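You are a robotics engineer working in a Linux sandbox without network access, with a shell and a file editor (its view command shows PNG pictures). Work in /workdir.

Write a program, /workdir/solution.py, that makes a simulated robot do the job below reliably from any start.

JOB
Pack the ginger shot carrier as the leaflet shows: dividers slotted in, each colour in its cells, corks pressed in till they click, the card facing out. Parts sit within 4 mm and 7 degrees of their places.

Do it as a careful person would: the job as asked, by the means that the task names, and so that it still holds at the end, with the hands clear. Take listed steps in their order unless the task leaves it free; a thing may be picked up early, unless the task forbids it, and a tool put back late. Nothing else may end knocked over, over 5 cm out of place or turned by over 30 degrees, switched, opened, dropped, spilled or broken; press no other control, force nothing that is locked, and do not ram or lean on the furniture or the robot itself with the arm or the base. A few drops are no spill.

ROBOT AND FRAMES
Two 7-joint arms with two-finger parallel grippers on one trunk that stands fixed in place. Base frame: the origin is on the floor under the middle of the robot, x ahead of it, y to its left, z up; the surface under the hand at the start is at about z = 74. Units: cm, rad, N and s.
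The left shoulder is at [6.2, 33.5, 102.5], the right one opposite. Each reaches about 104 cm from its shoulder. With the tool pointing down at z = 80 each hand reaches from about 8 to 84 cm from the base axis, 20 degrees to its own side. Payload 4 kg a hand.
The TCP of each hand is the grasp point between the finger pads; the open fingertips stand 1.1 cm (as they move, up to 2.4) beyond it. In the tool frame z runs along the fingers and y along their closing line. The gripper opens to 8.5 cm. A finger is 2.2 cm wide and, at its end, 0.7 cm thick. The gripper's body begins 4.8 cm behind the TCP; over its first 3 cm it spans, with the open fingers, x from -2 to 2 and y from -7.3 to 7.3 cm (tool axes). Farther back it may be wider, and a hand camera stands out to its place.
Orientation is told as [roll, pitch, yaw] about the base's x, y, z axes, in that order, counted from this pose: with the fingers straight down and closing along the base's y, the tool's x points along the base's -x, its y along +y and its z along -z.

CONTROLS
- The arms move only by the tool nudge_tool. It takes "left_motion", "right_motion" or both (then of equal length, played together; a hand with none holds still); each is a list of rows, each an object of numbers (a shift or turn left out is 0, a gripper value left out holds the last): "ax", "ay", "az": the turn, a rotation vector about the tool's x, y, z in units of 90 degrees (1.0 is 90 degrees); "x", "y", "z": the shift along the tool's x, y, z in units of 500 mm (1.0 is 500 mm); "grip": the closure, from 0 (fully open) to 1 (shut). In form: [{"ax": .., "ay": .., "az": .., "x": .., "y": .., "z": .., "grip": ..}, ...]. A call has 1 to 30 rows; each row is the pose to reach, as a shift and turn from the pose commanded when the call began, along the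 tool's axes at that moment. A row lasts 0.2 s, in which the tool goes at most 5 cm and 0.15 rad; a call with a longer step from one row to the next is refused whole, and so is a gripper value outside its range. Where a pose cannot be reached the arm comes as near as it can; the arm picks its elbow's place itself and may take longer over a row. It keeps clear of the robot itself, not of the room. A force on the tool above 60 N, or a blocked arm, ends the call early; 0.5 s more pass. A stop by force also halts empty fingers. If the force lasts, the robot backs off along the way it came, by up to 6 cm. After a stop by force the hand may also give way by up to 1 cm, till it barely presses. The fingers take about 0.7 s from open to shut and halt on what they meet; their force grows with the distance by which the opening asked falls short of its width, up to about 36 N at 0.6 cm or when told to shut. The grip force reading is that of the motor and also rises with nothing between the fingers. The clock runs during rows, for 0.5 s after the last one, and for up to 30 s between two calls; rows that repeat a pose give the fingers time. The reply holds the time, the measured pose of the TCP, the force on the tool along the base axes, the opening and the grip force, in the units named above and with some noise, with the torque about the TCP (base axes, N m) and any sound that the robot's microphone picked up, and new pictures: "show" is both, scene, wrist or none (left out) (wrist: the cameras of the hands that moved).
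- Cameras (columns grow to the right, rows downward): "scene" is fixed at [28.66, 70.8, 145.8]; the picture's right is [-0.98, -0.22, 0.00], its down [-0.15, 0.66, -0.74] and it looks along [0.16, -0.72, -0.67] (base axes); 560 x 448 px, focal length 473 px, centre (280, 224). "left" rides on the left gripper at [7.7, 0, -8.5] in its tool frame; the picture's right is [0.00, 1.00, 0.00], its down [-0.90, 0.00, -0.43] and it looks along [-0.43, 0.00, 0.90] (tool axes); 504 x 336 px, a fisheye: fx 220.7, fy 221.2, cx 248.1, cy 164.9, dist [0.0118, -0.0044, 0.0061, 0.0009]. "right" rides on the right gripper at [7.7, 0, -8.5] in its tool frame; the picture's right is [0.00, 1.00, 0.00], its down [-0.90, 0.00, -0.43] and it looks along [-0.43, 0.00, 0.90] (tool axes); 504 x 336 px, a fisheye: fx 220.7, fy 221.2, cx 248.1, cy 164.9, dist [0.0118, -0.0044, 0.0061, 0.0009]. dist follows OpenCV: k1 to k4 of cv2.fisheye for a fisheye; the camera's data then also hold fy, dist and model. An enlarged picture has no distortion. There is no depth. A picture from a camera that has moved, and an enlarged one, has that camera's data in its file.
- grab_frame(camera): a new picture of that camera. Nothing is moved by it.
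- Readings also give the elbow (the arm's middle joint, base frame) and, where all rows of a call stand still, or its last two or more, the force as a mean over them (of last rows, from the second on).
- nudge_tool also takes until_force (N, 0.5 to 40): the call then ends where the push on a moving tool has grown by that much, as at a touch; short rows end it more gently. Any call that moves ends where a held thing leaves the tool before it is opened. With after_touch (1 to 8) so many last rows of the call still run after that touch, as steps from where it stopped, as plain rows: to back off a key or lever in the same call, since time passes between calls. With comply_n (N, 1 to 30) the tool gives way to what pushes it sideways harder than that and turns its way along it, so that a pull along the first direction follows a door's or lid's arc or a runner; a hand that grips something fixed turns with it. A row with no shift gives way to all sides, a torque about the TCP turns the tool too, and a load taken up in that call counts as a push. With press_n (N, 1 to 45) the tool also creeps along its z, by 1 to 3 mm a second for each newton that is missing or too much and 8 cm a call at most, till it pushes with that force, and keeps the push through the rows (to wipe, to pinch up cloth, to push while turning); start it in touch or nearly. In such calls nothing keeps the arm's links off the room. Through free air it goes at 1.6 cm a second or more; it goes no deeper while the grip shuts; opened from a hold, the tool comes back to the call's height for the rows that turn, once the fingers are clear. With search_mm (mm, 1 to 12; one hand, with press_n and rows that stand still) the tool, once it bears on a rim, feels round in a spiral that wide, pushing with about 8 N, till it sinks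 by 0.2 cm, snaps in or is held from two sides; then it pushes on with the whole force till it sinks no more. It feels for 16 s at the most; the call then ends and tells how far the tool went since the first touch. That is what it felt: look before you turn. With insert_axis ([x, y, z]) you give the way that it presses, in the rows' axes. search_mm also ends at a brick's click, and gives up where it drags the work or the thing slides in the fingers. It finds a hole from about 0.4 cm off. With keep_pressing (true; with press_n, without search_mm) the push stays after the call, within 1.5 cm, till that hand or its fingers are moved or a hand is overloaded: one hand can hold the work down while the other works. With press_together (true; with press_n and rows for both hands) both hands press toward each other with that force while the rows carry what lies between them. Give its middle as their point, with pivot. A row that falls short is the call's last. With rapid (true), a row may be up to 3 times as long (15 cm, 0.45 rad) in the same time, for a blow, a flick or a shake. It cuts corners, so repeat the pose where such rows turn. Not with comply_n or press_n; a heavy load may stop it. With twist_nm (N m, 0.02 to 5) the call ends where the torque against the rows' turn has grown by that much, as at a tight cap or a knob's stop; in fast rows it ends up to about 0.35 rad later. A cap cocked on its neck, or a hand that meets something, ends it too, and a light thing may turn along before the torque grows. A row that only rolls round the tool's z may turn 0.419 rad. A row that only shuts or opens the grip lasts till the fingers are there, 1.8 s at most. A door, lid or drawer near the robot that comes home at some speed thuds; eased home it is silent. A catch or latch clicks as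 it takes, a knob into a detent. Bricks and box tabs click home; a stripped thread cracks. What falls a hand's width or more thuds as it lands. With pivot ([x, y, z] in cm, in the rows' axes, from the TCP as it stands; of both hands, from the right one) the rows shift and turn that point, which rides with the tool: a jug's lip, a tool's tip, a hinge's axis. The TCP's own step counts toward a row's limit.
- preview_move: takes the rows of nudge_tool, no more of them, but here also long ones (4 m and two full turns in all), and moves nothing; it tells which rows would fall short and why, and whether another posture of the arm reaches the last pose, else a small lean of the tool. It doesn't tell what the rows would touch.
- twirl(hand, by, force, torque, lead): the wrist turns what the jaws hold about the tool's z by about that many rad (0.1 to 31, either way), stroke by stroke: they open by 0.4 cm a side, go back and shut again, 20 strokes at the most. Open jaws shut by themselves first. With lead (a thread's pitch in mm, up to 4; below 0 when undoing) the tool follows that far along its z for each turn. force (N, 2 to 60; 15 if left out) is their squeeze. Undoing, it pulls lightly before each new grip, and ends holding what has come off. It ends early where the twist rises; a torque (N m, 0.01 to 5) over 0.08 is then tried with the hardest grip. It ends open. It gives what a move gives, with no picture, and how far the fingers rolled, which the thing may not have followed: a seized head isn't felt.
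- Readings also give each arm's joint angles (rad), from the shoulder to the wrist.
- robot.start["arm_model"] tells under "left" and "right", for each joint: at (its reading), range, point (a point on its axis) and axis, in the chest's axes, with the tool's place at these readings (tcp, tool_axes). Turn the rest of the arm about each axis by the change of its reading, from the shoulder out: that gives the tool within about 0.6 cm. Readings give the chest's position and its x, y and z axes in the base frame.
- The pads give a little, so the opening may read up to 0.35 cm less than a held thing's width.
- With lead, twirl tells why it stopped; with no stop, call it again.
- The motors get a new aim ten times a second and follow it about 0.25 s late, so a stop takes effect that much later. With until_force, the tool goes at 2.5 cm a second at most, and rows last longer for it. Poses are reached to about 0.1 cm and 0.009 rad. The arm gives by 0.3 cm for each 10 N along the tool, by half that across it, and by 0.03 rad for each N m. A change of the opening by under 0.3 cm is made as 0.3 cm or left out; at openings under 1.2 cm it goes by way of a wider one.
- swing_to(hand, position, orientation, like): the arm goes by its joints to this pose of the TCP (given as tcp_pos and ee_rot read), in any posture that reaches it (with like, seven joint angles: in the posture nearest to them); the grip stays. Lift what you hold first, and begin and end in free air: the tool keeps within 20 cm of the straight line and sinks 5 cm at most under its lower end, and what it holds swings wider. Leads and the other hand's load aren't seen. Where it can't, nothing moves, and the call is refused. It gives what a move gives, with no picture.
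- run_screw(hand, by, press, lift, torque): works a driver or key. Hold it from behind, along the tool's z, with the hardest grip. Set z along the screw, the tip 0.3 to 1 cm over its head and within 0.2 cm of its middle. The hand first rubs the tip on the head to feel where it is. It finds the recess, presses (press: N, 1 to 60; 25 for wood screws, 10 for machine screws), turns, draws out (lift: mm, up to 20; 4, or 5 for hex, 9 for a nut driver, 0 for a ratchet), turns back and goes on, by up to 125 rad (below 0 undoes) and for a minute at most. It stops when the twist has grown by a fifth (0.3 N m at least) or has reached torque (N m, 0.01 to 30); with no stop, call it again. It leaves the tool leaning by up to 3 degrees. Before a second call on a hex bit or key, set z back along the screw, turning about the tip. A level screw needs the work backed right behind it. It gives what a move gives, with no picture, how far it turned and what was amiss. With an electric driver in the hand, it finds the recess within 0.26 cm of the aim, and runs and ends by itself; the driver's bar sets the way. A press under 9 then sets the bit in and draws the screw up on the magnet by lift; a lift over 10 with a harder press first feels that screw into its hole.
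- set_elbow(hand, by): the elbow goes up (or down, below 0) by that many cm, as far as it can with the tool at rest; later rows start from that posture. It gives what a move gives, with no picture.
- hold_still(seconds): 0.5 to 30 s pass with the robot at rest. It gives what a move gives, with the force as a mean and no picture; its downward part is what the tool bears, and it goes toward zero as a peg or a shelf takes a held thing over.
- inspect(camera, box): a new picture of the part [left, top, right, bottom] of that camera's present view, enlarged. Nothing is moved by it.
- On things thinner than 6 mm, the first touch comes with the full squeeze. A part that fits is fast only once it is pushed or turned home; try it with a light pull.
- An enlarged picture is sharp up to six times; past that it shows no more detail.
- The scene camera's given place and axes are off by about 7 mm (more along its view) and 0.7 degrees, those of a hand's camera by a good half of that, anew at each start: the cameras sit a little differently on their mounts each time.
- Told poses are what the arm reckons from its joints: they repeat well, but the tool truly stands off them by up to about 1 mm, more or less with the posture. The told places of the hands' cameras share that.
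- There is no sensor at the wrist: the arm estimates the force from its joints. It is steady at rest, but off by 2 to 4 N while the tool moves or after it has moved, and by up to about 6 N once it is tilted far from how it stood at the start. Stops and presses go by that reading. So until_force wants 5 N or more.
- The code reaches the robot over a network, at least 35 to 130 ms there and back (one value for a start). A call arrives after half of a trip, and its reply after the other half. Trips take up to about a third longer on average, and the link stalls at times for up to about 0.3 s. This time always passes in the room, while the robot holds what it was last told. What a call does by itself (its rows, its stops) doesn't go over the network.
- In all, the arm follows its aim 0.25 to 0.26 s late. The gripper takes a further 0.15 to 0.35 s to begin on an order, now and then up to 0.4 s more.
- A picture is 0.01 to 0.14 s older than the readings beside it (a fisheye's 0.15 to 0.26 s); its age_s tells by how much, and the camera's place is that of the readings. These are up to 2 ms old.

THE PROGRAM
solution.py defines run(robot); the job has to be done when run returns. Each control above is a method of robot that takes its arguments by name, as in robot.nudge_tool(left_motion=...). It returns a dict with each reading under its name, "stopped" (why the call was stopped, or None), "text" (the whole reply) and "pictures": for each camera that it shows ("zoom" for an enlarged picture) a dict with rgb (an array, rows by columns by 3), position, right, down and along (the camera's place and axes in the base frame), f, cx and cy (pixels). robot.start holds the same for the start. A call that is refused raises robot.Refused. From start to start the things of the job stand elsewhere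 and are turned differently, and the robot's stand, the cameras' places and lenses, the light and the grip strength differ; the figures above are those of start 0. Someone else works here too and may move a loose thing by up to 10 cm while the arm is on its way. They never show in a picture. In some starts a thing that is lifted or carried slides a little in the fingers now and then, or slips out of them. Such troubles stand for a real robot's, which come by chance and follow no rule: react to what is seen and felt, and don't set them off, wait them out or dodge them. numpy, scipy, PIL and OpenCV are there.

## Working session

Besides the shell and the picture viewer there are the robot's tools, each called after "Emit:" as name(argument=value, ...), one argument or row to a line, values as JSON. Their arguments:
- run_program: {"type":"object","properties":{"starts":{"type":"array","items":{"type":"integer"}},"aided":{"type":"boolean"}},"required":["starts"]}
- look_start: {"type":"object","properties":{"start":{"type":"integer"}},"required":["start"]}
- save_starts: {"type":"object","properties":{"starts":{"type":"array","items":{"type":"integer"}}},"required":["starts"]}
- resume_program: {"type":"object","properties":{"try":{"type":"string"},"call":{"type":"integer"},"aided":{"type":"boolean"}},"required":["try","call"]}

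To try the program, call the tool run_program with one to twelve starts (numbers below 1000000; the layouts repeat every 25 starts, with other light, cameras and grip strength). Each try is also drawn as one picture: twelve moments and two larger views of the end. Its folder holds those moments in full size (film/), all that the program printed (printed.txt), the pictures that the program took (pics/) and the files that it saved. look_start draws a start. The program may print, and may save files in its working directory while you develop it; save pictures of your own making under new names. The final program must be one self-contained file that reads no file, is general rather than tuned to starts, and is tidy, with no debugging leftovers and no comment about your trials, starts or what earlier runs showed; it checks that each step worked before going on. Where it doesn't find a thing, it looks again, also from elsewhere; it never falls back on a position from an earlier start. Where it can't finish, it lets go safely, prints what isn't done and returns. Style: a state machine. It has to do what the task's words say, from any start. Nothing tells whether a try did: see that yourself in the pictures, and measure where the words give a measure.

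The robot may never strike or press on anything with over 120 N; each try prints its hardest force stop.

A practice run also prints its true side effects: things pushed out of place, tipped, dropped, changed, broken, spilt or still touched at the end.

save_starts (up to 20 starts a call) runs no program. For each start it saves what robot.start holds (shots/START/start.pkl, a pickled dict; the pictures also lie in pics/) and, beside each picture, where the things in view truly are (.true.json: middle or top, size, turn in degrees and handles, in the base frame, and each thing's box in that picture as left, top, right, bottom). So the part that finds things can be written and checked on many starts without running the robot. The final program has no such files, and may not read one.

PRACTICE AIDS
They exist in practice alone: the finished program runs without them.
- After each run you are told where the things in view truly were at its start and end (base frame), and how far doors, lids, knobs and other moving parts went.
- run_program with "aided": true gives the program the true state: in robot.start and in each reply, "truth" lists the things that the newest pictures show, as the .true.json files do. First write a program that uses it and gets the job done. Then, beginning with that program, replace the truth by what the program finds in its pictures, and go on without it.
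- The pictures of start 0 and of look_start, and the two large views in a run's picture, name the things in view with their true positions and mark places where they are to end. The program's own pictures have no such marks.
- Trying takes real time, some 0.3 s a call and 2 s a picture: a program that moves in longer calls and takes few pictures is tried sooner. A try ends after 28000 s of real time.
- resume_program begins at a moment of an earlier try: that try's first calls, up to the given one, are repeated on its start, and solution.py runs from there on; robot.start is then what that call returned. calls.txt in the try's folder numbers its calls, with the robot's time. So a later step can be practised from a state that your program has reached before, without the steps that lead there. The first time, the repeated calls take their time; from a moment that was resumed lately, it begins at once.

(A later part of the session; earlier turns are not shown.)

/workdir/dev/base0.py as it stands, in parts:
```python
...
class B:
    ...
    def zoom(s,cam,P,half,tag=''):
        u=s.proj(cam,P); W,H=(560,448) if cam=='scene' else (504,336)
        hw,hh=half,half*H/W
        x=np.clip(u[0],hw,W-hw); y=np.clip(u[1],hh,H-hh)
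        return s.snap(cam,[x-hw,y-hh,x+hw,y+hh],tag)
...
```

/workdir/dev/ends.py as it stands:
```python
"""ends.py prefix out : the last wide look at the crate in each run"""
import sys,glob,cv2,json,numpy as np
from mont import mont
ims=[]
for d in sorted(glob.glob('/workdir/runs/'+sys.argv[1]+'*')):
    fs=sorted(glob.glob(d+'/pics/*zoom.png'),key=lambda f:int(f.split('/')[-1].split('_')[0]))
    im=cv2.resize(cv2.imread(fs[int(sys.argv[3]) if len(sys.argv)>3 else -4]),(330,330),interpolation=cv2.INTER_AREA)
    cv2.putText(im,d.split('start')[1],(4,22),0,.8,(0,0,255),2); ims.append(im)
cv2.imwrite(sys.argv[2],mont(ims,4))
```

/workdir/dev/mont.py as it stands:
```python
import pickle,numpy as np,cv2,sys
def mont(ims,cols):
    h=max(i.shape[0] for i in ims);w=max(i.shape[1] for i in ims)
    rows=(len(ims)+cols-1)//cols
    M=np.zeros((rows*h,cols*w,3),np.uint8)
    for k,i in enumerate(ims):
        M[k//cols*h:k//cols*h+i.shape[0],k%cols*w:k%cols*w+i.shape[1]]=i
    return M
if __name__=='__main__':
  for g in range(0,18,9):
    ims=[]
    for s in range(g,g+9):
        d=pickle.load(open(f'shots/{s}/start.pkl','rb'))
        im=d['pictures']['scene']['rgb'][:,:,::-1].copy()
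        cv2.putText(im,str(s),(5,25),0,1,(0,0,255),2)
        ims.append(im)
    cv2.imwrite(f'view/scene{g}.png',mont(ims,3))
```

```bash
cd /workdir/dev; ./P ends.py 047 /workdir/view/e047a.png -1; ./P ends.py 047 /workdir/view/e047b.png -2;  ./P ends.py 047 /workdir/view/e047c.png -3
```

```text
(no output)
```

View /workdir/view/e047b.png

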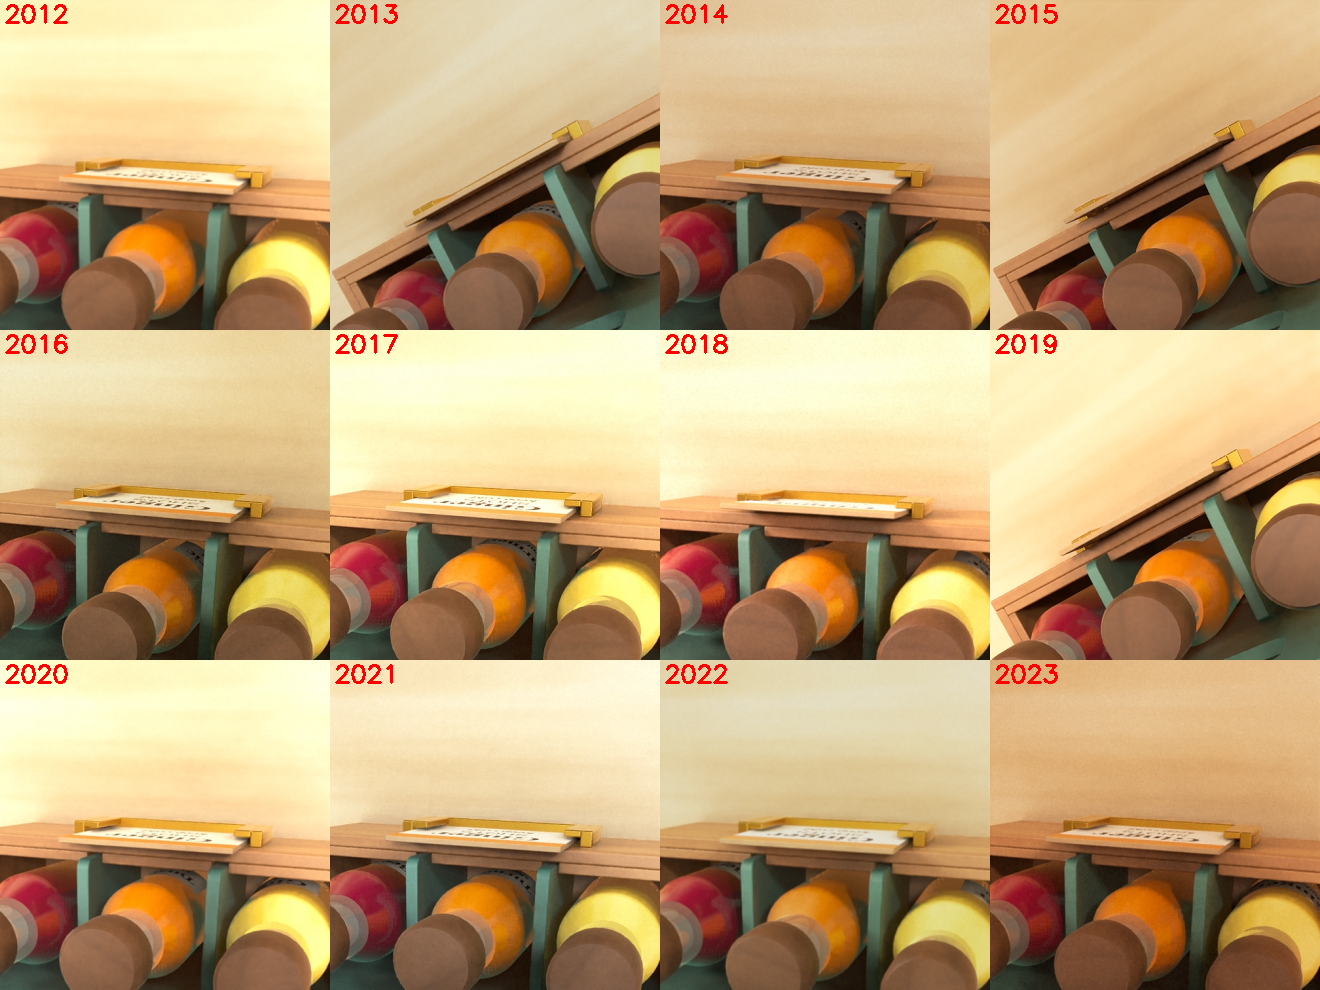

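Emit:
run_program(
  starts=[3024,3025,3026,3027,3028,3029,3030,3031,3032,3033,3034,3035],
  aided=false,
)

```text
start 3024: the program ran to its end; ended at 739 s after 459 calls; force stops 0; side effects: none; picture: runs/048_start3024/film.png
truly, at the start (base frame, cm): short divider middle [48.0, 24.0, 78.1], turned -90.0 degrees; short divider middle [48.0, 10.0, 78.1], turned -90.0 degrees; handle divider middle [57.0, 17.0, 81.2], turned -90.0 degrees; ginger shot bottle middle [32.1, -10.2, 79.6], turned -159.0 degrees; ginger shot bottle middle [26.7, 15.1, 79.6], turned -46.0 degrees; turmeric shot bottle middle [26.8, -39.5, 79.6], turned 123.0 degrees; turmeric shot bottle middle [35.1, -38.9, 79.6], turned -82.0 degrees; beetroot shot bottle middle [30.2, 1.9, 79.6], turned 46.0 degrees; beetroot shot bottle middle [34.1, -21.3, 79.6], turned -83.0 degrees; label card middle [57.5, -9.0, 77.6], turned -90.0 degrees; cork stopper middle [47.6, -33.6, 76.3], turned 166.0 degrees; cork stopper middle [33.2, -47.7, 76.3], turned -109.0 degrees; cork stopper middle [62.8, -51.3, 75.3], turned -53.0 degrees; cork stopper middle [63.1, -37.8, 75.3], turned 114.0 degrees; cork stopper middle [28.8, -24.8, 76.3], turned 16.0 degrees; cork stopper middle [45.3, -47.9, 76.3], turned 100.0 degrees
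truly, at the end (base frame, cm): short divider middle [43.1, -6.4, 78.7], turned -180.0 degrees; short divider middle [43.1, -11.5, 78.7], turned 0.0 degrees; handle divider middle [43.1, -8.9, 81.8], turned -90.0 degrees; ginger shot bottle middle [45.7, -3.8, 80.2], turned 21.0 degrees; ginger shot bottle middle [40.7, -3.7, 80.2], turned -136.0 degrees; turmeric shot bottle middle [40.6, -8.9, 80.2], turned -57.0 degrees; turmeric shot bottle middle [45.7, -8.9, 80.2], turned -172.0 degrees; beetroot shot bottle middle [40.7, -14.0, 80.2], turned -134.0 degrees; beetroot shot bottle middle [45.6, -14.0, 80.2], turned 98.0 degrees; label card middle [37.1, -8.8, 79.6], turned -90.0 degrees; cork stopper middle [40.7, -3.7, 84.9], turned -14.0 degrees; cork stopper middle [45.6, -14.0, 84.9], turned 75.0 degrees; cork stopper middle [40.7, -14.0, 84.9], turned 171.0 degrees; cork stopper middle [45.7, -8.9, 84.9], turned -66.0 degrees; cork stopper middle [45.7, -3.8, 84.9], turned -163.0 degrees; cork stopper middle [40.6, -8.9, 84.9], turned -79.0 degrees
The carrier is packed.

start 3025: the program ran to its end; ended at 1040 s after 618 calls; force stops 0; side effects: none; picture: runs/048_start3025/film.png
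truly, at the start (base frame, cm): short divider middle [48.0, 34.0, 78.1], turned -90.0 degrees; short divider middle [48.0, 20.0, 78.1], turned -90.0 degrees; handle divider middle [57.0, 27.0, 81.2], turned -90.0 degrees; ginger shot bottle middle [40.4, -27.6, 79.6], turned -174.0 degrees; ginger shot bottle middle [38.2, 38.0, 79.6], turned 78.0 degrees; turmeric shot bottle middle [50.1, -32.3, 79.6], turned -113.0 degrees; turmeric shot bottle middle [51.3, -20.8, 79.6], turned -69.0 degrees; beetroot shot bottle middle [27.5, 22.3, 79.6], turned -174.0 degrees; beetroot shot bottle middle [34.3, -26.0, 79.6], turned -96.0 degrees; label card middle [57.5, 1.0, 77.6], turned -90.0 degrees; cork stopper middle [49.9, -37.6, 76.3], turned -4.0 degrees; cork stopper middle [63.1, -24.8, 75.3], turned 133.0 degrees; cork stopper middle [69.0, -33.0, 75.3], turned 80.0 degrees; cork stopper middle [25.4, -22.6, 76.3], turned 11.0 degrees; cork stopper middle [36.4, -42.1, 75.4], turned -170.0 degrees; cork stopper middle [66.2, -19.8, 75.3], turned -43.0 degrees
truly, at the end (base frame, cm): short divider middle [43.1, 3.6, 78.7], turned 0.0 degrees; short divider middle [43.0, -1.4, 78.7], turned 0.0 degrees; handle divider middle [43.1, 1.1, 81.8], turned -90.0 degrees; ginger shot bottle middle [45.5, 6.2, 80.2], turned 99.0 degrees; ginger shot bottle middle [40.5, 6.2, 80.2], turned -12.0 degrees; turmeric shot bottle middle [40.7, 1.1, 80.2], turned 68.0 degrees; turmeric shot bottle middle [45.7, 1.1, 80.2], turned -159.0 degrees; beetroot shot bottle middle [45.5, -3.9, 80.2], turned 4.0 degrees; beetroot shot bottle middle [40.5, -4.0, 80.2], turned 84.0 degrees; label card middle [37.1, 1.1, 79.6], turned -90.0 degrees; cork stopper middle [45.7, 1.1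, 84.9], turned 160.0 degrees; cork stopper middle [40.5, 6.2, 84.9], turned -49.0 degrees; cork stopper middle [45.5, -3.9, 84.9], turned -52.0 degrees; cork stopper middle [45.5, 6.2, 84.9], turned -178.0 degrees; cork stopper middle [40.5, -4.0, 84.9], turned 139.0 degrees; cork stopper middle [40.7, 1.1, 84.9], turned 53.0 degrees
The short divider slipped out of the fingers.
The carrier is packed.

start 3026: the program ran to its end; ended at 774 s after 498 calls; force stops 0; side effects: none; picture: runs/048_start3026/film.png
truly, at the start (base frame, cm): short divider middle [53.0, 29.0, 78.1], turned -90.0 degrees; short divider middle [53.0, 15.0, 78.1], turned -90.0 degrees; handle divider middle [62.0, 22.0, 81.2], turned -90.0 degrees; ginger shot bottle middle [37.1, -17.5, 79.6], turned 45.0 degrees; ginger shot bottle middle [57.9, 11.1, 79.6], turned 112.0 degrees; turmeric shot bottle middle [53.6, -50.1, 75.9], turned -176.0 degrees; turmeric shot bottle middle [35.5, -26.3, 79.6], turned -109.0 degrees; beetroot shot bottle middle [39.9, 16.8, 79.6], turned -143.0 degrees; beetroot shot bottle middle [33.7, -37.9, 79.6], turned -164.0 degrees; label card middle [62.5, -4.0, 77.6], turned -90.0 degrees; cork stopper middle [37.3, -2.4, 76.3], turned 157.0 degrees; cork stopper middle [53.2, -26.5, 76.3], turned 5.0 degrees; cork stopper middle [42.8, -24.1, 76.3], turned 127.0 degrees; cork stopper middle [38.5, -44.0, 76.3], turned 134.0 degrees; cork stopper middle [44.8, -32.9, 76.3], turned -141.0 degrees; cork stopper middle [51.6, -37.4, 76.3], turned 73.0 degrees
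truly, at the end (base frame, cm): short divider middle [48.1, -1.4, 78.7], turned -180.0 degrees; short divider middle [48.1, -6.5, 78.7], turned 0.0 degrees; handle divider middle [48.0, -3.9, 81.8], turned -90.0 degrees; ginger shot bottle middle [50.6, 1.2, 80.2], turned -45.0 degrees; ginger shot bottle middle [45.5, 1.1, 80.2], turned 23.0 degrees; turmeric shot bottle middle [45.7, -3.9, 80.2], turned 105.0 degrees; turmeric shot bottle middle [50.7, -3.9, 80.2], turned 161.0 degrees; beetroot shot bottle middle [50.7, -8.9, 80.2], turned -53.0 degrees; beetroot shot bottle middle [45.7, -9.0, 80.2], turned -74.0 degrees; label card middle [42.2, -3.9, 79.6], turned -90.0 degrees; cork stopper middle [50.6, 1.2, 84.9], turned -23.0 degrees; cork stopper middle [50.7, -3.9, 84.9], turned -176.0 degrees; cork stopper middle [45.5, 1.1, 84.9], turned -52.0 degrees; cork stopper middle [45.7, -9.0, 84.9], turned -47.0 degrees; cork stopper middle [45.7, -3.9, 84.9], turned 39.0 degrees; cork stopper middle [50.7, -8.9, 84.9], turned -123.0 degrees
The carrier is packed.

start 3027: the program ran to its end; ended at 1053 s after 662 calls; force stops 0; side effects: none; picture: runs/048_start3027/film.png
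truly, at the start (base frame, cm): short divider middle [48.0, 39.0, 78.1], turned -90.0 degrees; short divider middle [48.0, 25.0, 78.1], turned -90.0 degrees; handle divider middle [57.0, 32.0, 81.2], turned -90.0 degrees; ginger shot bottle middle [30.6, 9.9, 79.6], turned -121.0 degrees; ginger shot bottle middle [36.2, 44.9, 79.6], turned 39.0 degrees; turmeric shot bottle middle [29.3, -5.8, 79.6], turned 96.0 degrees; turmeric shot bottle middle [30.8, -13.0, 79.6], turned -176.0 degrees; beetroot shot bottle middle [52.6, 22.3, 79.6], turned -165.0 degrees; beetroot shot bottle middle [49.0, -22.4, 79.6], turned -79.0 degrees; label card middle [57.5, 6.0, 77.6], turned -90.0 degrees; cork stopper middle [38.9, -15.1, 76.3], turned -20.0 degrees; cork stopper middle [26.0, -20.1, 76.3], turned 87.0 degrees; cork stopper middle [33.7, -30.7, 76.3], turned 52.0 degrees; cork stopper middle [38.5, -21.2, 76.3], turned -105.0 degrees; cork stopper middle [42.7, -32.0, 76.3], turned -12.0 degrees; cork stopper middle [63.5, -30.2, 75.2], turned 73.0 degrees
truly, at the end (base frame, cm): short divider middle [43.0, 8.6, 78.7], turned -180.0 degrees; short divider middle [43.1, 3.5, 78.7], turned 0.0 degrees; handle divider middle [43.0, 6.1, 81.8], turned -90.0 degrees; ginger shot bottle middle [45.6, 11.2, 80.2], turned 59.0 degrees; ginger shot bottle middle [40.6, 11.1, 80.2], turned -142.0 degrees; turmeric shot bottle middle [45.7, 6.0, 80.2], turned 6.0 degrees; turmeric shot bottle middle [40.7, 6.0, 80.2], turned 3.0 degrees; beetroot shot bottle middle [45.6, 1.0, 80.2], turned -73.0 degrees; beetroot shot bottle middle [40.6, 1.0, 80.2], turned 11.0 degrees; label card middle [37.2, 6.1, 79.6], turned -90.0 degrees; cork stopper middle [45.6, 11.2,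 84.9], turned 159.0 degrees; cork stopper middle [45.6, 1.0, 84.9], turned -140.0 degrees; cork stopper middle [45.7, 6.0, 84.9], turned -99.0 degrees; cork stopper middle [40.6, 11.1, 84.9], turned 76.0 degrees; cork stopper middle [40.7, 6.0, 84.9], turned 170.0 degrees; cork stopper middle [40.6, 1.0, 84.9], turned -107.0 degrees
The carrier is packed.

start 3028: the program ran to its end; ended at 809 s after 509 calls; force stops 0; side effects: none; picture: runs/048_start3028/film.png
truly, at the start (base frame, cm): short divider middle [53.0, 39.0, 78.1], turned -90.0 degrees; short divider middle [53.0, 25.0, 78.1], turned -90.0 degrees; handle divider middle [62.0, 32.0, 81.2], turned -90.0 degrees; ginger shot bottle middle [32.2, -28.2, 79.6], turned 87.0 degrees; ginger shot bottle middle [60.9, 45.6, 79.6], turned 49.0 degrees; turmeric shot bottle middle [54.8, -21.5, 79.6], turned -18.0 degrees; turmeric shot bottle middle [33.3, 1.5, 79.6], turned -119.0 degrees; beetroot shot bottle middle [44.6, 40.8, 79.6], turned 17.0 degrees; beetroot shot bottle middle [35.8, -13.1, 79.6], turned -166.0 degrees; label card middle [62.5, 6.0, 77.6], turned -90.0 degrees; cork stopper middle [72.6, -14.8, 75.2], turned -73.0 degrees; cork stopper middle [53.6, -14.4, 76.3], turned -58.0 degrees; cork stopper middle [51.4, -33.7, 76.3], turned -9.0 degrees; cork stopper middle [57.3, -34.3, 76.3], turned -151.0 degrees; cork stopper middle [46.5, -21.4, 76.3], turned 7.0 degrees; cork stopper middle [68.4, -27.4, 75.3], turned -8.0 degrees
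truly, at the end (base frame, cm): short divider middle [48.1, 8.6, 78.7], turned 180.0 degrees; short divider middle [48.1, 3.6, 78.7], turned 0.0 degrees; handle divider middle [48.0, 6.1, 81.8], turned -90.0 degrees; ginger shot bottle middle [50.7, 11.3, 80.2], turned -2.0 degrees; ginger shot bottle middle [45.6, 11.3, 80.2], turned -41.0 degrees; turmeric shot bottle middle [45.7, 6.2, 80.2], turned 73.0 degrees; turmeric shot bottle middle [50.7, 6.2, 80.2], turned 61.0 degrees; beetroot shot bottle middle [45.6, 1.0, 80.2], turned -73.0 degrees; beetroot shot bottle middle [50.6, 1.0, 80.2], turned 14.0 degrees; label card middle [42.1, 6.1, 79.6], turned -90.0 degrees; cork stopper middle [45.6, 1.0, 84.9], turned 47.0 degrees; cork stopper middle [50.7, 11.3, 84.9], turned -145.0 degrees; cork stopper middle [45.7, 6.2, 84.9], turned 172.0 degrees; cork stopper middle [50.6, 1.0, 84.9], turned 45.0 degrees; cork stopper middle [45.6, 11.3, 84.9], turned -174.0 degrees; cork stopper middle [50.7, 6.2, 84.9], turned 178.0 degrees
The carrier is packed.

start 3029: the program ran to its end; ended at 817 s after 545 calls; force stops 0; side effects: none; picture: runs/048_start3029/film.png
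truly, at the start (base frame, cm): short divider middle [53.0, 39.0, 78.1], turned -90.0 degrees; short divider middle [53.0, 25.0, 78.1], turned -90.0 degrees; handle divider middle [62.0, 32.0, 81.2], turned -90.0 degrees; ginger shot bottle middle [37.5, 17.7, 79.6], turned 53.0 degrees; ginger shot bottle middle [72.8, 40.3, 75.9], turned -88.0 degrees; turmeric shot bottle middle [48.1, -19.3, 79.6], turned 133.0 degrees; turmeric shot bottle middle [54.3, -34.3, 79.6], turned -166.0 degrees; beetroot shot bottle middle [48.5, 26.9, 79.6], turned 115.0 degrees; beetroot shot bottle middle [39.9, -27.8, 79.6], turned 178.0 degrees; label card middle [62.5, 6.0, 77.6], turned -90.0 degrees; cork stopper middle [38.0, 0.9, 76.3], turned -168.0 degrees; cork stopper middle [58.3, -19.4, 76.3], turned 175.0 degrees; cork stopper middle [50.2, -24.9, 76.3], turned 6.0 degrees; cork stopper middle [56.5, -12.7, 76.3], turned -55.0 degrees; cork stopper middle [40.9, -9.0, 76.3], turned 138.0 degrees; cork stopper middle [68.0, -20.7, 75.3], turned 87.0 degrees
truly, at the end (base frame, cm): short divider middle [48.1, 8.7, 78.7], turned 180.0 degrees; short divider middle [48.1, 3.5, 78.7], turned 0.0 degrees; handle divider middle [48.1, 6.1, 81.8], turned -90.0 degrees; ginger shot bottle middle [50.6, 11.3, 80.2], turned -127.0 degrees; ginger shot bottle middle [45.6, 11.2, 80.2], turned -180.0 degrees; turmeric shot bottle middle [50.5, 6.1, 80.2], turned 43.0 degrees; turmeric shot bottle middle [45.6, 6.0, 80.2], turned 6.0 degrees; beetroot shot bottle middle [50.6, 1.1, 80.2], turned -150.0 degrees; beetroot shot bottle middle [45.5, 1.0, 80.2], turned -97.0 degrees; label card middle [42.1, 6.0, 79.6], turned -90.0 degrees; cork stopper middle [50.6, 11.3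, 84.9], turned 12.0 degrees; cork stopper middle [45.6, 6.0, 84.9], turned -1.0 degrees; cork stopper middle [50.5, 6.1, 84.9], turned 127.0 degrees; cork stopper middle [45.6, 11.2, 84.9], turned -42.0 degrees; cork stopper middle [45.5, 1.0, 84.9], turned -101.0 degrees; wiper cage middle [52.0, -75.0, 77.5], turned -90.0 degrees
The turmeric bottle slipped out of the fingers.
The cork slipped out of the fingers.
The carrier is packed.

start 3030: the program ran to its end; ended at 1075 s after 619 calls; force stops 0; side effects: none; picture: runs/048_start3030/film.png
truly, at the start (base frame, cm): short divider middle [53.0, 29.0, 78.1], turned -90.0 degrees; short divider middle [53.0, 15.0, 78.1], turned -90.0 degrees; handle divider middle [62.0, 22.0, 81.2], turned -90.0 degrees; ginger shot bottle middle [56.8, -25.6, 79.6], turned 45.0 degrees; ginger shot bottle middle [42.9, 23.6, 79.6], turned -33.0 degrees; turmeric shot bottle middle [37.5, -50.1, 75.9], turned -8.0 degrees; turmeric shot bottle middle [48.4, -24.1, 79.6], turned 14.0 degrees; beetroot shot bottle middle [30.2, 9.9, 79.6], turned 7.0 degrees; beetroot shot bottle middle [45.9, -37.3, 79.6], turned 91.0 degrees; label card middle [62.5, -4.0, 77.6], turned -90.0 degrees; cork stopper middle [61.0, 10.0, 76.3], turned 14.0 degrees; cork stopper middle [50.6, -30.5, 76.3], turned -59.0 degrees; cork stopper middle [37.8, -12.0, 76.3], turned -64.0 degrees; cork stopper middle [61.6, -50.1, 75.3], turned -3.0 degrees; cork stopper middle [39.6, -25.5, 76.3], turned 72.0 degrees; cork stopper middle [68.8, -23.9, 75.4], turned -69.0 degrees
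truly, at the end (base frame, cm): short divider middle [48.1, -1.3, 78.7], turned -180.0 degrees; short divider middle [48.1, -6.4, 78.7], turned 0.0 degrees; handle divider middle [48.1, -3.9, 81.8], turned -90.0 degrees; ginger shot bottle middle [50.6, 1.2, 80.2], turned -45.0 degrees; ginger shot bottle middle [45.7, 1.3, 80.2], turned -123.0 degrees; turmeric shot bottle middle [45.7, -3.9, 80.2], turned -98.0 degrees; turmeric shot bottle middle [50.6, -3.9, 80.2], turned -75.0 degrees; beetroot shot bottle middle [50.7, -8.9, 80.2], turned -173.0 degrees; beetroot shot bottle middle [45.6, -9.0, 80.2], turned -179.0 degrees; label card middle [42.1, -3.9, 79.6], turned -90.0 degrees; cork stopper middle [45.7, 1.3, 84.9], turned -76.0 degrees; cork stopper middle [45.7, -3.9, 84.9], turned 123.0 degrees; cork stopper middle [50.6, 1.2, 84.9], turned 116.0 degrees; cork stopper middle [50.7, -8.9, 84.9], turned -9.0 degrees; cork stopper middle [50.6, -3.9, 84.9], turned -18.0 degrees; cork stopper middle [45.6, -9.0, 84.9], turned -89.0 degrees
The carrier is packed.

start 3031: the program ran to its end; ended at 926 s after 559 calls; force stops 0; side effects: none; picture: runs/048_start3031/film.png
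truly, at the start (base frame, cm): short divider middle [48.0, 34.0, 78.1], turned -90.0 degrees; short divider middle [48.0, 20.0, 78.1], turned -90.0 degrees; handle divider middle [57.0, 27.0, 81.2], turned -90.0 degrees; ginger shot bottle middle [30.4, 6.6, 79.6], turned 15.0 degrees; ginger shot bottle middle [52.9, 20.3, 79.6], turned -166.0 degrees; turmeric shot bottle middle [42.0, -25.4, 79.6], turned 59.0 degrees; turmeric shot bottle middle [40.2, -45.8, 75.9], turned 177.0 degrees; beetroot shot bottle middle [36.8, 39.4, 79.6], turned 103.0 degrees; beetroot shot bottle middle [26.6, -0.8, 79.6], turned -81.0 degrees; label card middle [57.5, 1.0, 77.6], turned -90.0 degrees; cork stopper middle [50.3, -32.5, 76.3], turned -1.0 degrees; cork stopper middle [37.0, -44.7, 75.3], turned -49.0 degrees; cork stopper middle [31.9, -14.3, 76.3], turned -22.0 degrees; cork stopper middle [36.7, -18.9, 76.3], turned -176.0 degrees; cork stopper middle [34.1, -24.6, 76.3], turned -108.0 degrees; cork stopper middle [69.9, -29.8, 75.3], turned 51.0 degrees
truly, at the end (base frame, cm): short divider middle [43.1, 3.6, 78.7], turned -180.0 degrees; short divider middle [43.1, -1.5, 78.7], turned 0.0 degrees; handle divider middle [43.0, 1.0, 81.8], turned -90.0 degrees; ginger shot bottle middle [45.7, 6.3, 80.2], turned -164.0 degrees; ginger shot bottle middle [40.5, 6.3, 80.2], turned 7.0 degrees; turmeric shot bottle middle [45.7, 1.2, 80.2], turned -35.0 degrees; turmeric shot bottle middle [40.6, 1.1, 80.2], turned -79.0 degrees; beetroot shot bottle middle [40.6, -3.9, 80.2], turned -76.0 degrees; beetroot shot bottle middle [45.6, -4.0, 80.2], turned 99.0 degrees; label card middle [37.2, 1.0, 79.6], turned -90.0 degrees; cork stopper middle [40.6, 1.1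, 84.9], turned 180.0 degrees; cork stopper middle [40.6, -3.9, 84.9], turned 63.0 degrees; cork stopper middle [45.7, 6.3, 84.9], turned -110.0 degrees; cork stopper middle [40.5, 6.3, 84.9], turned 3.0 degrees; cork stopper middle [45.7, 1.2, 84.9], turned 76.0 degrees; cork stopper middle [45.6, -4.0, 84.9], turned 177.0 degrees
The carrier is packed.

start 3032: the program ran to its end; ended at 988 s after 593 calls; force stops 0; side effects: none; picture: runs/048_start3032/film.png
truly, at the start (base frame, cm): short divider middle [53.0, 39.0, 78.1], turned -90.0 degrees; short divider middle [53.0, 25.0, 78.1], turned -90.0 degrees; handle divider middle [62.0, 32.0, 81.2], turned -90.0 degrees; ginger shot bottle middle [36.5, 5.7, 79.6], turned 170.0 degrees; ginger shot bottle middle [32.9, 34.3, 79.6], turned 51.0 degrees; turmeric shot bottle middle [44.5, -24.2, 79.6], turned 21.0 degrees; turmeric shot bottle middle [50.0, -17.9, 79.6], turned -101.0 degrees; beetroot shot bottle middle [46.1, 29.8, 79.6], turned 72.0 degrees; beetroot shot bottle middle [54.0, -25.9, 79.6], turned -165.0 degrees; label card middle [62.5, 6.0, 77.6], turned -90.0 degrees; cork stopper middle [30.5, -9.3, 76.3], turned -22.0 degrees; cork stopper middle [68.7, -13.0, 75.4], turned -91.0 degrees; cork stopper middle [38.9, -10.8, 76.3], turned 72.0 degrees; cork stopper middle [72.7, -22.9, 75.3], turned 120.0 degrees; cork stopper middle [43.6, -30.8, 76.3], turned -44.0 degrees; cork stopper middle [45.4, -36.7, 75.4], turned 172.0 degrees
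truly, at the end (base frame, cm): short divider middle [48.1, 8.6, 78.7], turned -180.0 degrees; short divider middle [48.1, 3.5, 78.7], turned 0.0 degrees; handle divider middle [48.1, 6.0, 81.8], turned -90.0 degrees; ginger shot bottle middle [50.6, 11.2, 80.2], turned -6.0 degrees; ginger shot bottle middle [45.6, 11.3, 80.2], turned -5.0 degrees; turmeric shot bottle middle [45.6, 6.1, 80.2], turned -154.0 degrees; turmeric shot bottle middle [50.5, 6.1, 80.2], turned 169.0 degrees; beetroot shot bottle middle [50.7, 0.9, 80.2], turned 163.0 degrees; beetroot shot bottle middle [45.5, 1.0, 80.2], turned -75.0 degrees; label card middle [42.2, 6.1, 79.6], turned -90.0 degrees; cork stopper middle [45.6, 11.3, 84.9], turned 156.0 degrees; cork stopper middle [50.7, 0.9, 84.9], turned 102.0 degrees; cork stopper middle [50.6, 11.2, 84.9], turned -107.0 degrees; cork stopper middle [45.6, 6.1, 84.9], turned -120.0 degrees; cork stopper middle [50.5, 6.1, 84.9], turned 130.0 degrees; cork stopper middle [45.5, 1.0, 84.9], turned -159.0 degrees
The cork slipped out of the fingers.
The carrier is packed.

start 3033: the program ran to its end; ended at 886 s after 530 calls; force stops 0; side effects: none; picture: runs/048_start3033/film.png
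truly, at the start (base frame, cm): short divider middle [48.0, 34.0, 78.1], turned -90.0 degrees; short divider middle [48.0, 20.0, 78.1], turned -90.0 degrees; handle divider middle [57.0, 27.0, 81.2], turned -90.0 degrees; ginger shot bottle middle [27.9, 5.4, 79.6], turned -120.0 degrees; ginger shot bottle middle [53.0, 38.5, 79.6], turned -107.0 degrees; turmeric shot bottle middle [68.4, -27.3, 75.9], turned -89.0 degrees; turmeric shot bottle middle [31.3, -5.8, 79.6], turned -44.0 degrees; beetroot shot bottle middle [33.1, -13.6, 79.6], turned 162.0 degrees; beetroot shot bottle middle [25.8, -23.6, 79.6], turned 114.0 degrees; label card middle [57.5, 1.0, 77.6], turned -90.0 degrees; cork stopper middle [46.7, -25.5, 76.3], turned 59.0 degrees; cork stopper middle [52.2, -39.5, 76.3], turned 154.0 degrees; cork stopper middle [25.3, -9.9, 76.3], turned 25.0 degrees; cork stopper middle [52.8, -29.3, 76.3], turned -32.0 degrees; cork stopper middle [38.0, -37.5, 76.3], turned 54.0 degrees; cork stopper middle [61.5, -43.1, 75.2], turned -151.0 degrees
truly, at the end (base frame, cm): short divider middle [43.1, 3.6, 78.7], turned -180.0 degrees; short divider middle [43.1, -1.4, 78.7], turned 0.0 degrees; handle divider middle [43.0, 1.1, 81.8], turned -90.0 degrees; ginger shot bottle middle [45.6, 6.3, 80.2], turned 60.0 degrees; ginger shot bottle middle [40.6, 6.2, 80.2], turned 74.0 degrees; turmeric shot bottle middle [40.6, 1.1, 80.2], turned -77.0 degrees; turmeric shot bottle middle [45.6, 1.1, 80.2], turned 136.0 degrees; beetroot shot bottle middle [45.5, -4.0, 80.2], turned 73.0 degrees; beetroot shot bottle middle [40.6, -4.0, 80.2], turned -66.0 degrees; label card middle [37.1, 1.2, 79.6], turned -90.0 degrees; cork stopper middle [40.6, 6.2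, 84.9], turned -122.0 degrees; cork stopper middle [45.5, -4.0, 84.9], turned -41.0 degrees; cork stopper middle [45.6, 6.3, 84.9], turned -155.0 degrees; cork stopper middle [45.6, 1.1, 84.9], turned 155.0 degrees; cork stopper middle [40.6, 1.1, 84.9], turned -128.0 degrees; cork stopper middle [40.6, -4.0, 84.9], turned -42.0 degrees
The carrier is packed.

start 3034: the program ran to its end; ended at 775 s after 507 calls; force stops 0; side effects: none; picture: runs/048_start3034/film.png
truly, at the start (base frame, cm): short divider middle [53.0, 34.0, 78.1], turned -90.0 degrees; short divider middle [53.0, 20.0, 78.1], turned -90.0 degrees; handle divider middle [62.0, 27.0, 81.2], turned -90.0 degrees; ginger shot bottle middle [35.6, 12.4, 79.6], turned -20.0 degrees; ginger shot bottle middle [34.9, 5.6, 79.6], turned -97.0 degrees; turmeric shot bottle middle [36.4, -4.1, 79.6], turned 125.0 degrees; turmeric shot bottle middle [31.9, -20.4, 79.6], turned 49.0 degrees; beetroot shot bottle middle [37.4, 28.5, 79.6], turned -157.0 degrees; beetroot shot bottle middle [66.2, -46.4, 75.9], turned -179.0 degrees; label card middle [62.5, 1.0, 77.6], turned -90.0 degrees; cork stopper middle [51.0, -28.5, 76.3], turned -135.0 degrees; cork stopper middle [33.1, -30.1, 76.3], turned -74.0 degrees; cork stopper middle [68.0, -33.3, 75.3], turned -49.0 degrees; cork stopper middle [54.9, -39.8, 76.3], turned -77.0 degrees; cork stopper middle [44.0, -28.0, 76.3], turned 100.0 degrees; cork stopper middle [56.9, -25.6, 76.3], turned 135.0 degrees
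truly, at the end (base frame, cm): short divider middle [48.1, 3.7, 78.7], turned 180.0 degrees; short divider middle [48.1, -1.4, 78.7], turned 0.0 degrees; handle divider middle [48.1, 1.2, 81.8], turned -90.0 degrees; ginger shot bottle middle [45.6, 6.2, 80.2], turned 160.0 degrees; ginger shot bottle middle [50.6, 6.3, 80.2], turned 83.0 degrees; turmeric shot bottle middle [50.5, 1.2, 80.2], turned -55.0 degrees; turmeric shot bottle middle [45.7, 1.0, 80.2], turned 139.0 degrees; beetroot shot bottle middle [50.6, -3.8, 80.2], turned -71.0 degrees; beetroot shot bottle middle [45.6, -3.9, 80.2], turned -11.0 degrees; label card middle [42.1, 1.1, 79.6], turned -90.0 degrees; cork stopper middle [50.5, 1.2, 84.9], turned 46.0 degrees; cork stopper middle [45.7, 1.0, 84.9], turned 105.0 degrees; cork stopper middle [50.6, -3.8, 84.9], turned 132.0 degrees; cork stopper middle [45.6, -3.9, 84.9], turned 103.0 degrees; cork stopper middle [45.6, 6.2, 84.9], turned -79.0 degrees; cork stopper middle [50.6, 6.3, 84.9], turned -45.0 degrees
The cork slipped out of the fingers.
The carrier is packed.

start 3035: the program ran to its end; ended at 986 s after 591 calls; force stops 0; side effects: none; picture: runs/048_start3035/film.png
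truly, at the start (base frame, cm): short divider middle [58.0, 34.0, 78.1], turned -90.0 degrees; short divider middle [58.0, 20.0, 78.1], turned -90.0 degrees; handle divider middle [67.0, 27.0, 81.2], turned -90.0 degrees; ginger shot bottle middle [45.9, -33.9, 79.6], turned 132.0 degrees; ginger shot bottle middle [50.5, 20.6, 79.6], turned -178.0 degrees; turmeric shot bottle middle [41.4, -4.8, 79.6], turned -138.0 degrees; turmeric shot bottle middle [78.5, -32.9, 75.9], turned -86.0 degrees; beetroot shot bottle middle [62.9, 47.8, 75.9], turned -4.0 degrees; beetroot shot bottle middle [45.0, -24.8, 79.6], turned -10.0 degrees; label card middle [67.5, 1.0, 77.6], turned -90.0 degrees; cork stopper middle [54.4, -29.4, 76.3], turned -68.0 degrees; cork stopper middle [36.9, -24.0, 76.3], turned 177.0 degrees; cork stopper middle [52.0, -37.4, 76.3], turned 166.0 degrees; cork stopper middle [46.9, -46.3, 75.3], turned 2.0 degrees; cork stopper middle [60.7, -19.7, 76.3], turned -179.0 degrees; cork stopper middle [57.4, -38.6, 76.3], turned 140.0 degrees
truly, at the end (base frame, cm): short divider middle [53.1, 3.6, 78.7], turned -180.0 degrees; short divider middle [53.1, -1.5, 78.7], turned 0.0 degrees; handle divider middle [53.0, 1.1, 81.8], turned -90.0 degrees; ginger shot bottle middle [50.5, 6.2, 80.2], turned -138.0 degrees; ginger shot bottle middle [55.6, 6.2, 80.2], turned 2.0 degrees; turmeric shot bottle middle [55.5, 1.1, 80.2], turned 39.0 degrees; turmeric shot bottle middle [50.7, 1.0, 80.2], turned -104.0 degrees; beetroot shot bottle middle [50.5, -4.1, 80.2], turned -37.0 degrees; beetroot shot bottle middle [55.6, -4.0, 80.2], turned 175.0 degrees; label card middle [47.2, 1.1, 79.6], turned -90.0 degrees; cork stopper middle [55.5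, 1.1, 84.9], turned 103.0 degrees; cork stopper middle [50.5, 6.2, 84.9], turned 1.0 degrees; cork stopper middle [50.7, 1.0, 84.9], turned -31.0 degrees; cork stopper middle [50.5, -4.1, 84.9], turned 23.0 degrees; cork stopper middle [55.6, 6.2, 84.9], turned 107.0 degrees; cork stopper middle [55.6, -4.0, 84.9], turned -57.0 degrees
The carrier is packed.
```

```bash
cd /workdir; cmp solution.py /tmp/solution_047.py && echo same; ls -a /workdir; ls runs | tail -14; cd /workdir/dev; ./P ends.py 048 /workdir/view/e048.png -4; ls -la /workdir/view/e048.png; ls /workdir/runs/048_start3029 /workdir/runs/048_start3029/pics | tail -30
```

```text
same
.
..
dev
pics
runs
shots
solution.py
start0
view
047_start2022
047_start2023
048_start3024
048_start3025
048_start3026
048_start3027
048_start3028
048_start3029
048_start3030
048_start3031
048_start3032
048_start3033
048_start3034
048_start3035
-rw-r--r-- 1 agent agent 1968592 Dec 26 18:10 /workdir/view/e048.png
545_zoom.json
545_zoom.png
547_zoom.json
547_zoom.png
549_zoom.json
549_zoom.png
551_zoom.json
551_zoom.png
554_zoom.json
554_zoom.png
561_zoom.json
561_zoom.png
563_zoom.json
563_zoom.png
572_zoom.json
572_zoom.png
574_zoom.json
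574_zoom.png
576_zoom.json
576_zoom.png
583_zoom.json
583_zoom.png
584_zoom.json
584_zoom.png
593_zoom.json
593_zoom.png
595_zoom.json
595_zoom.png
597_zoom.json
597_zoom.png
```

View /workdir/view/e048.png

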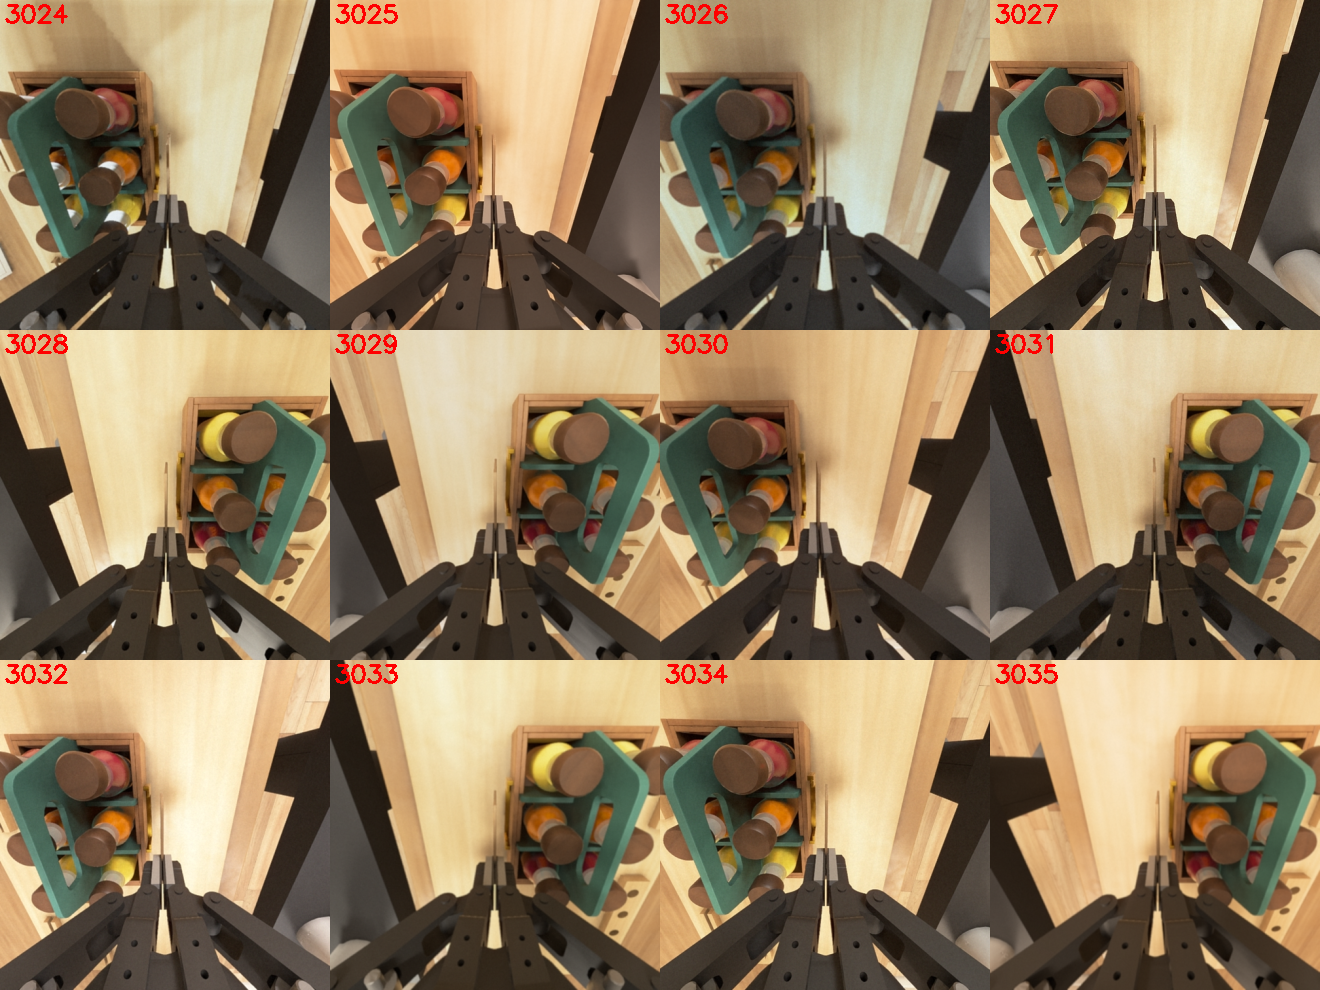

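```bash
cd /workdir; ls runs/048_start3029 runs/048_start3029/film; cat dev/ends.py; tail -40 runs/048_start3029/printed.txt
```

```text
runs/048_start3029:
calls.txt
film
film.png
pics
printed.txt
solution.py

runs/048_start3029/film:
00_0s.png
01_35s.png
02_60s.png
03_101s.png
04_146s.png
05_203s.png
06_257s.png
07_356s.png
08_491s.png
09_640s.png
10_711s.png
11_817s.png
"""ends.py prefix out : the last wide look at the crate in each run"""
import sys,glob,cv2,json,numpy as np
from mont import mont
ims=[]
for d in sorted(glob.glob('/workdir/runs/'+sys.argv[1]+'*')):
    fs=sorted(glob.glob(d+'/pics/*zoom.png'),key=lambda f:int(f.split('/')[-1].split('_')[0]))
    im=cv2.resize(cv2.imread(fs[int(sys.argv[3]) if len(sys.argv)>3 else -4]),(330,330),interpolation=cv2.INTER_AREA)
    cv2.putText(im,d.split('start')[1],(4,22),0,.8,(0,0,255),2); ims.append(im)
cv2.imwrite(sys.argv[2],mont(ims,4))
The turmeric bottle slipped out of the fingers.
The cork slipped out of the fingers.
The carrier is packed.
```

View /workdir/runs/048_start3029/film.png

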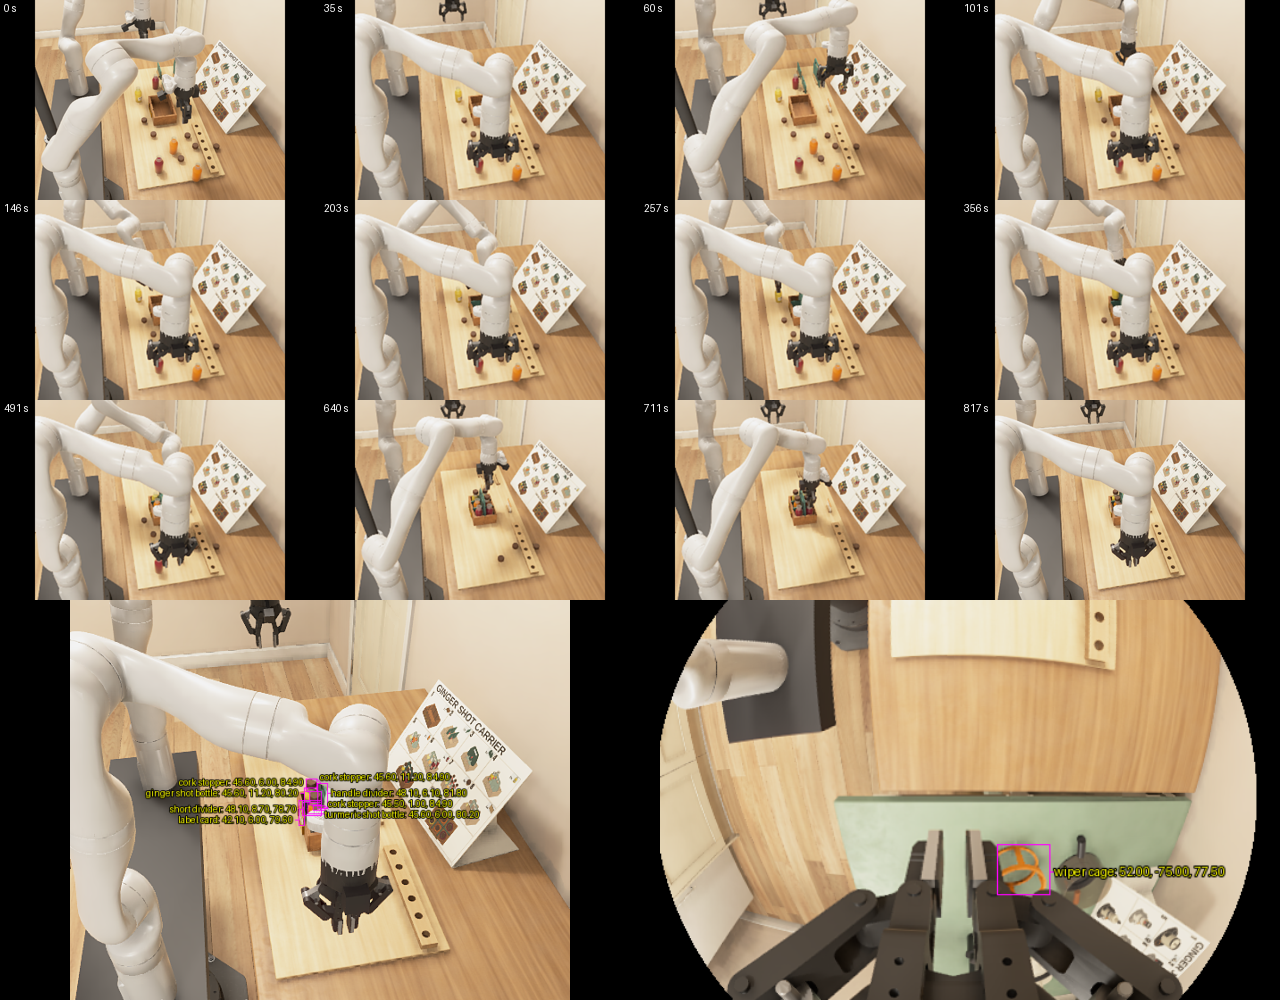

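```bash
cd /workdir; python3 - <<'E'
import cv2,glob,numpy as np
fs=sorted(glob.glob('runs/048_start3029/pics/*zoom.png'),key=lambda f:int(f.split('/')[-1].split('_')[0]))[-12:]
ims=[]
for f in fs:
    im=cv2.resize(cv2.imread(f),(380,380),interpolation=cv2.INTER_AREA)
    cv2.putText(im,f.split('/')[-1][:3],(4,22),0,.8,(0,0,255),2); ims.append(im)
cv2.imwrite('view/e3029.png',np.vstack([np.hstack(ims[i:i+4]) for i in range(0,12,4)]))
E
```

```text
(no output)
```

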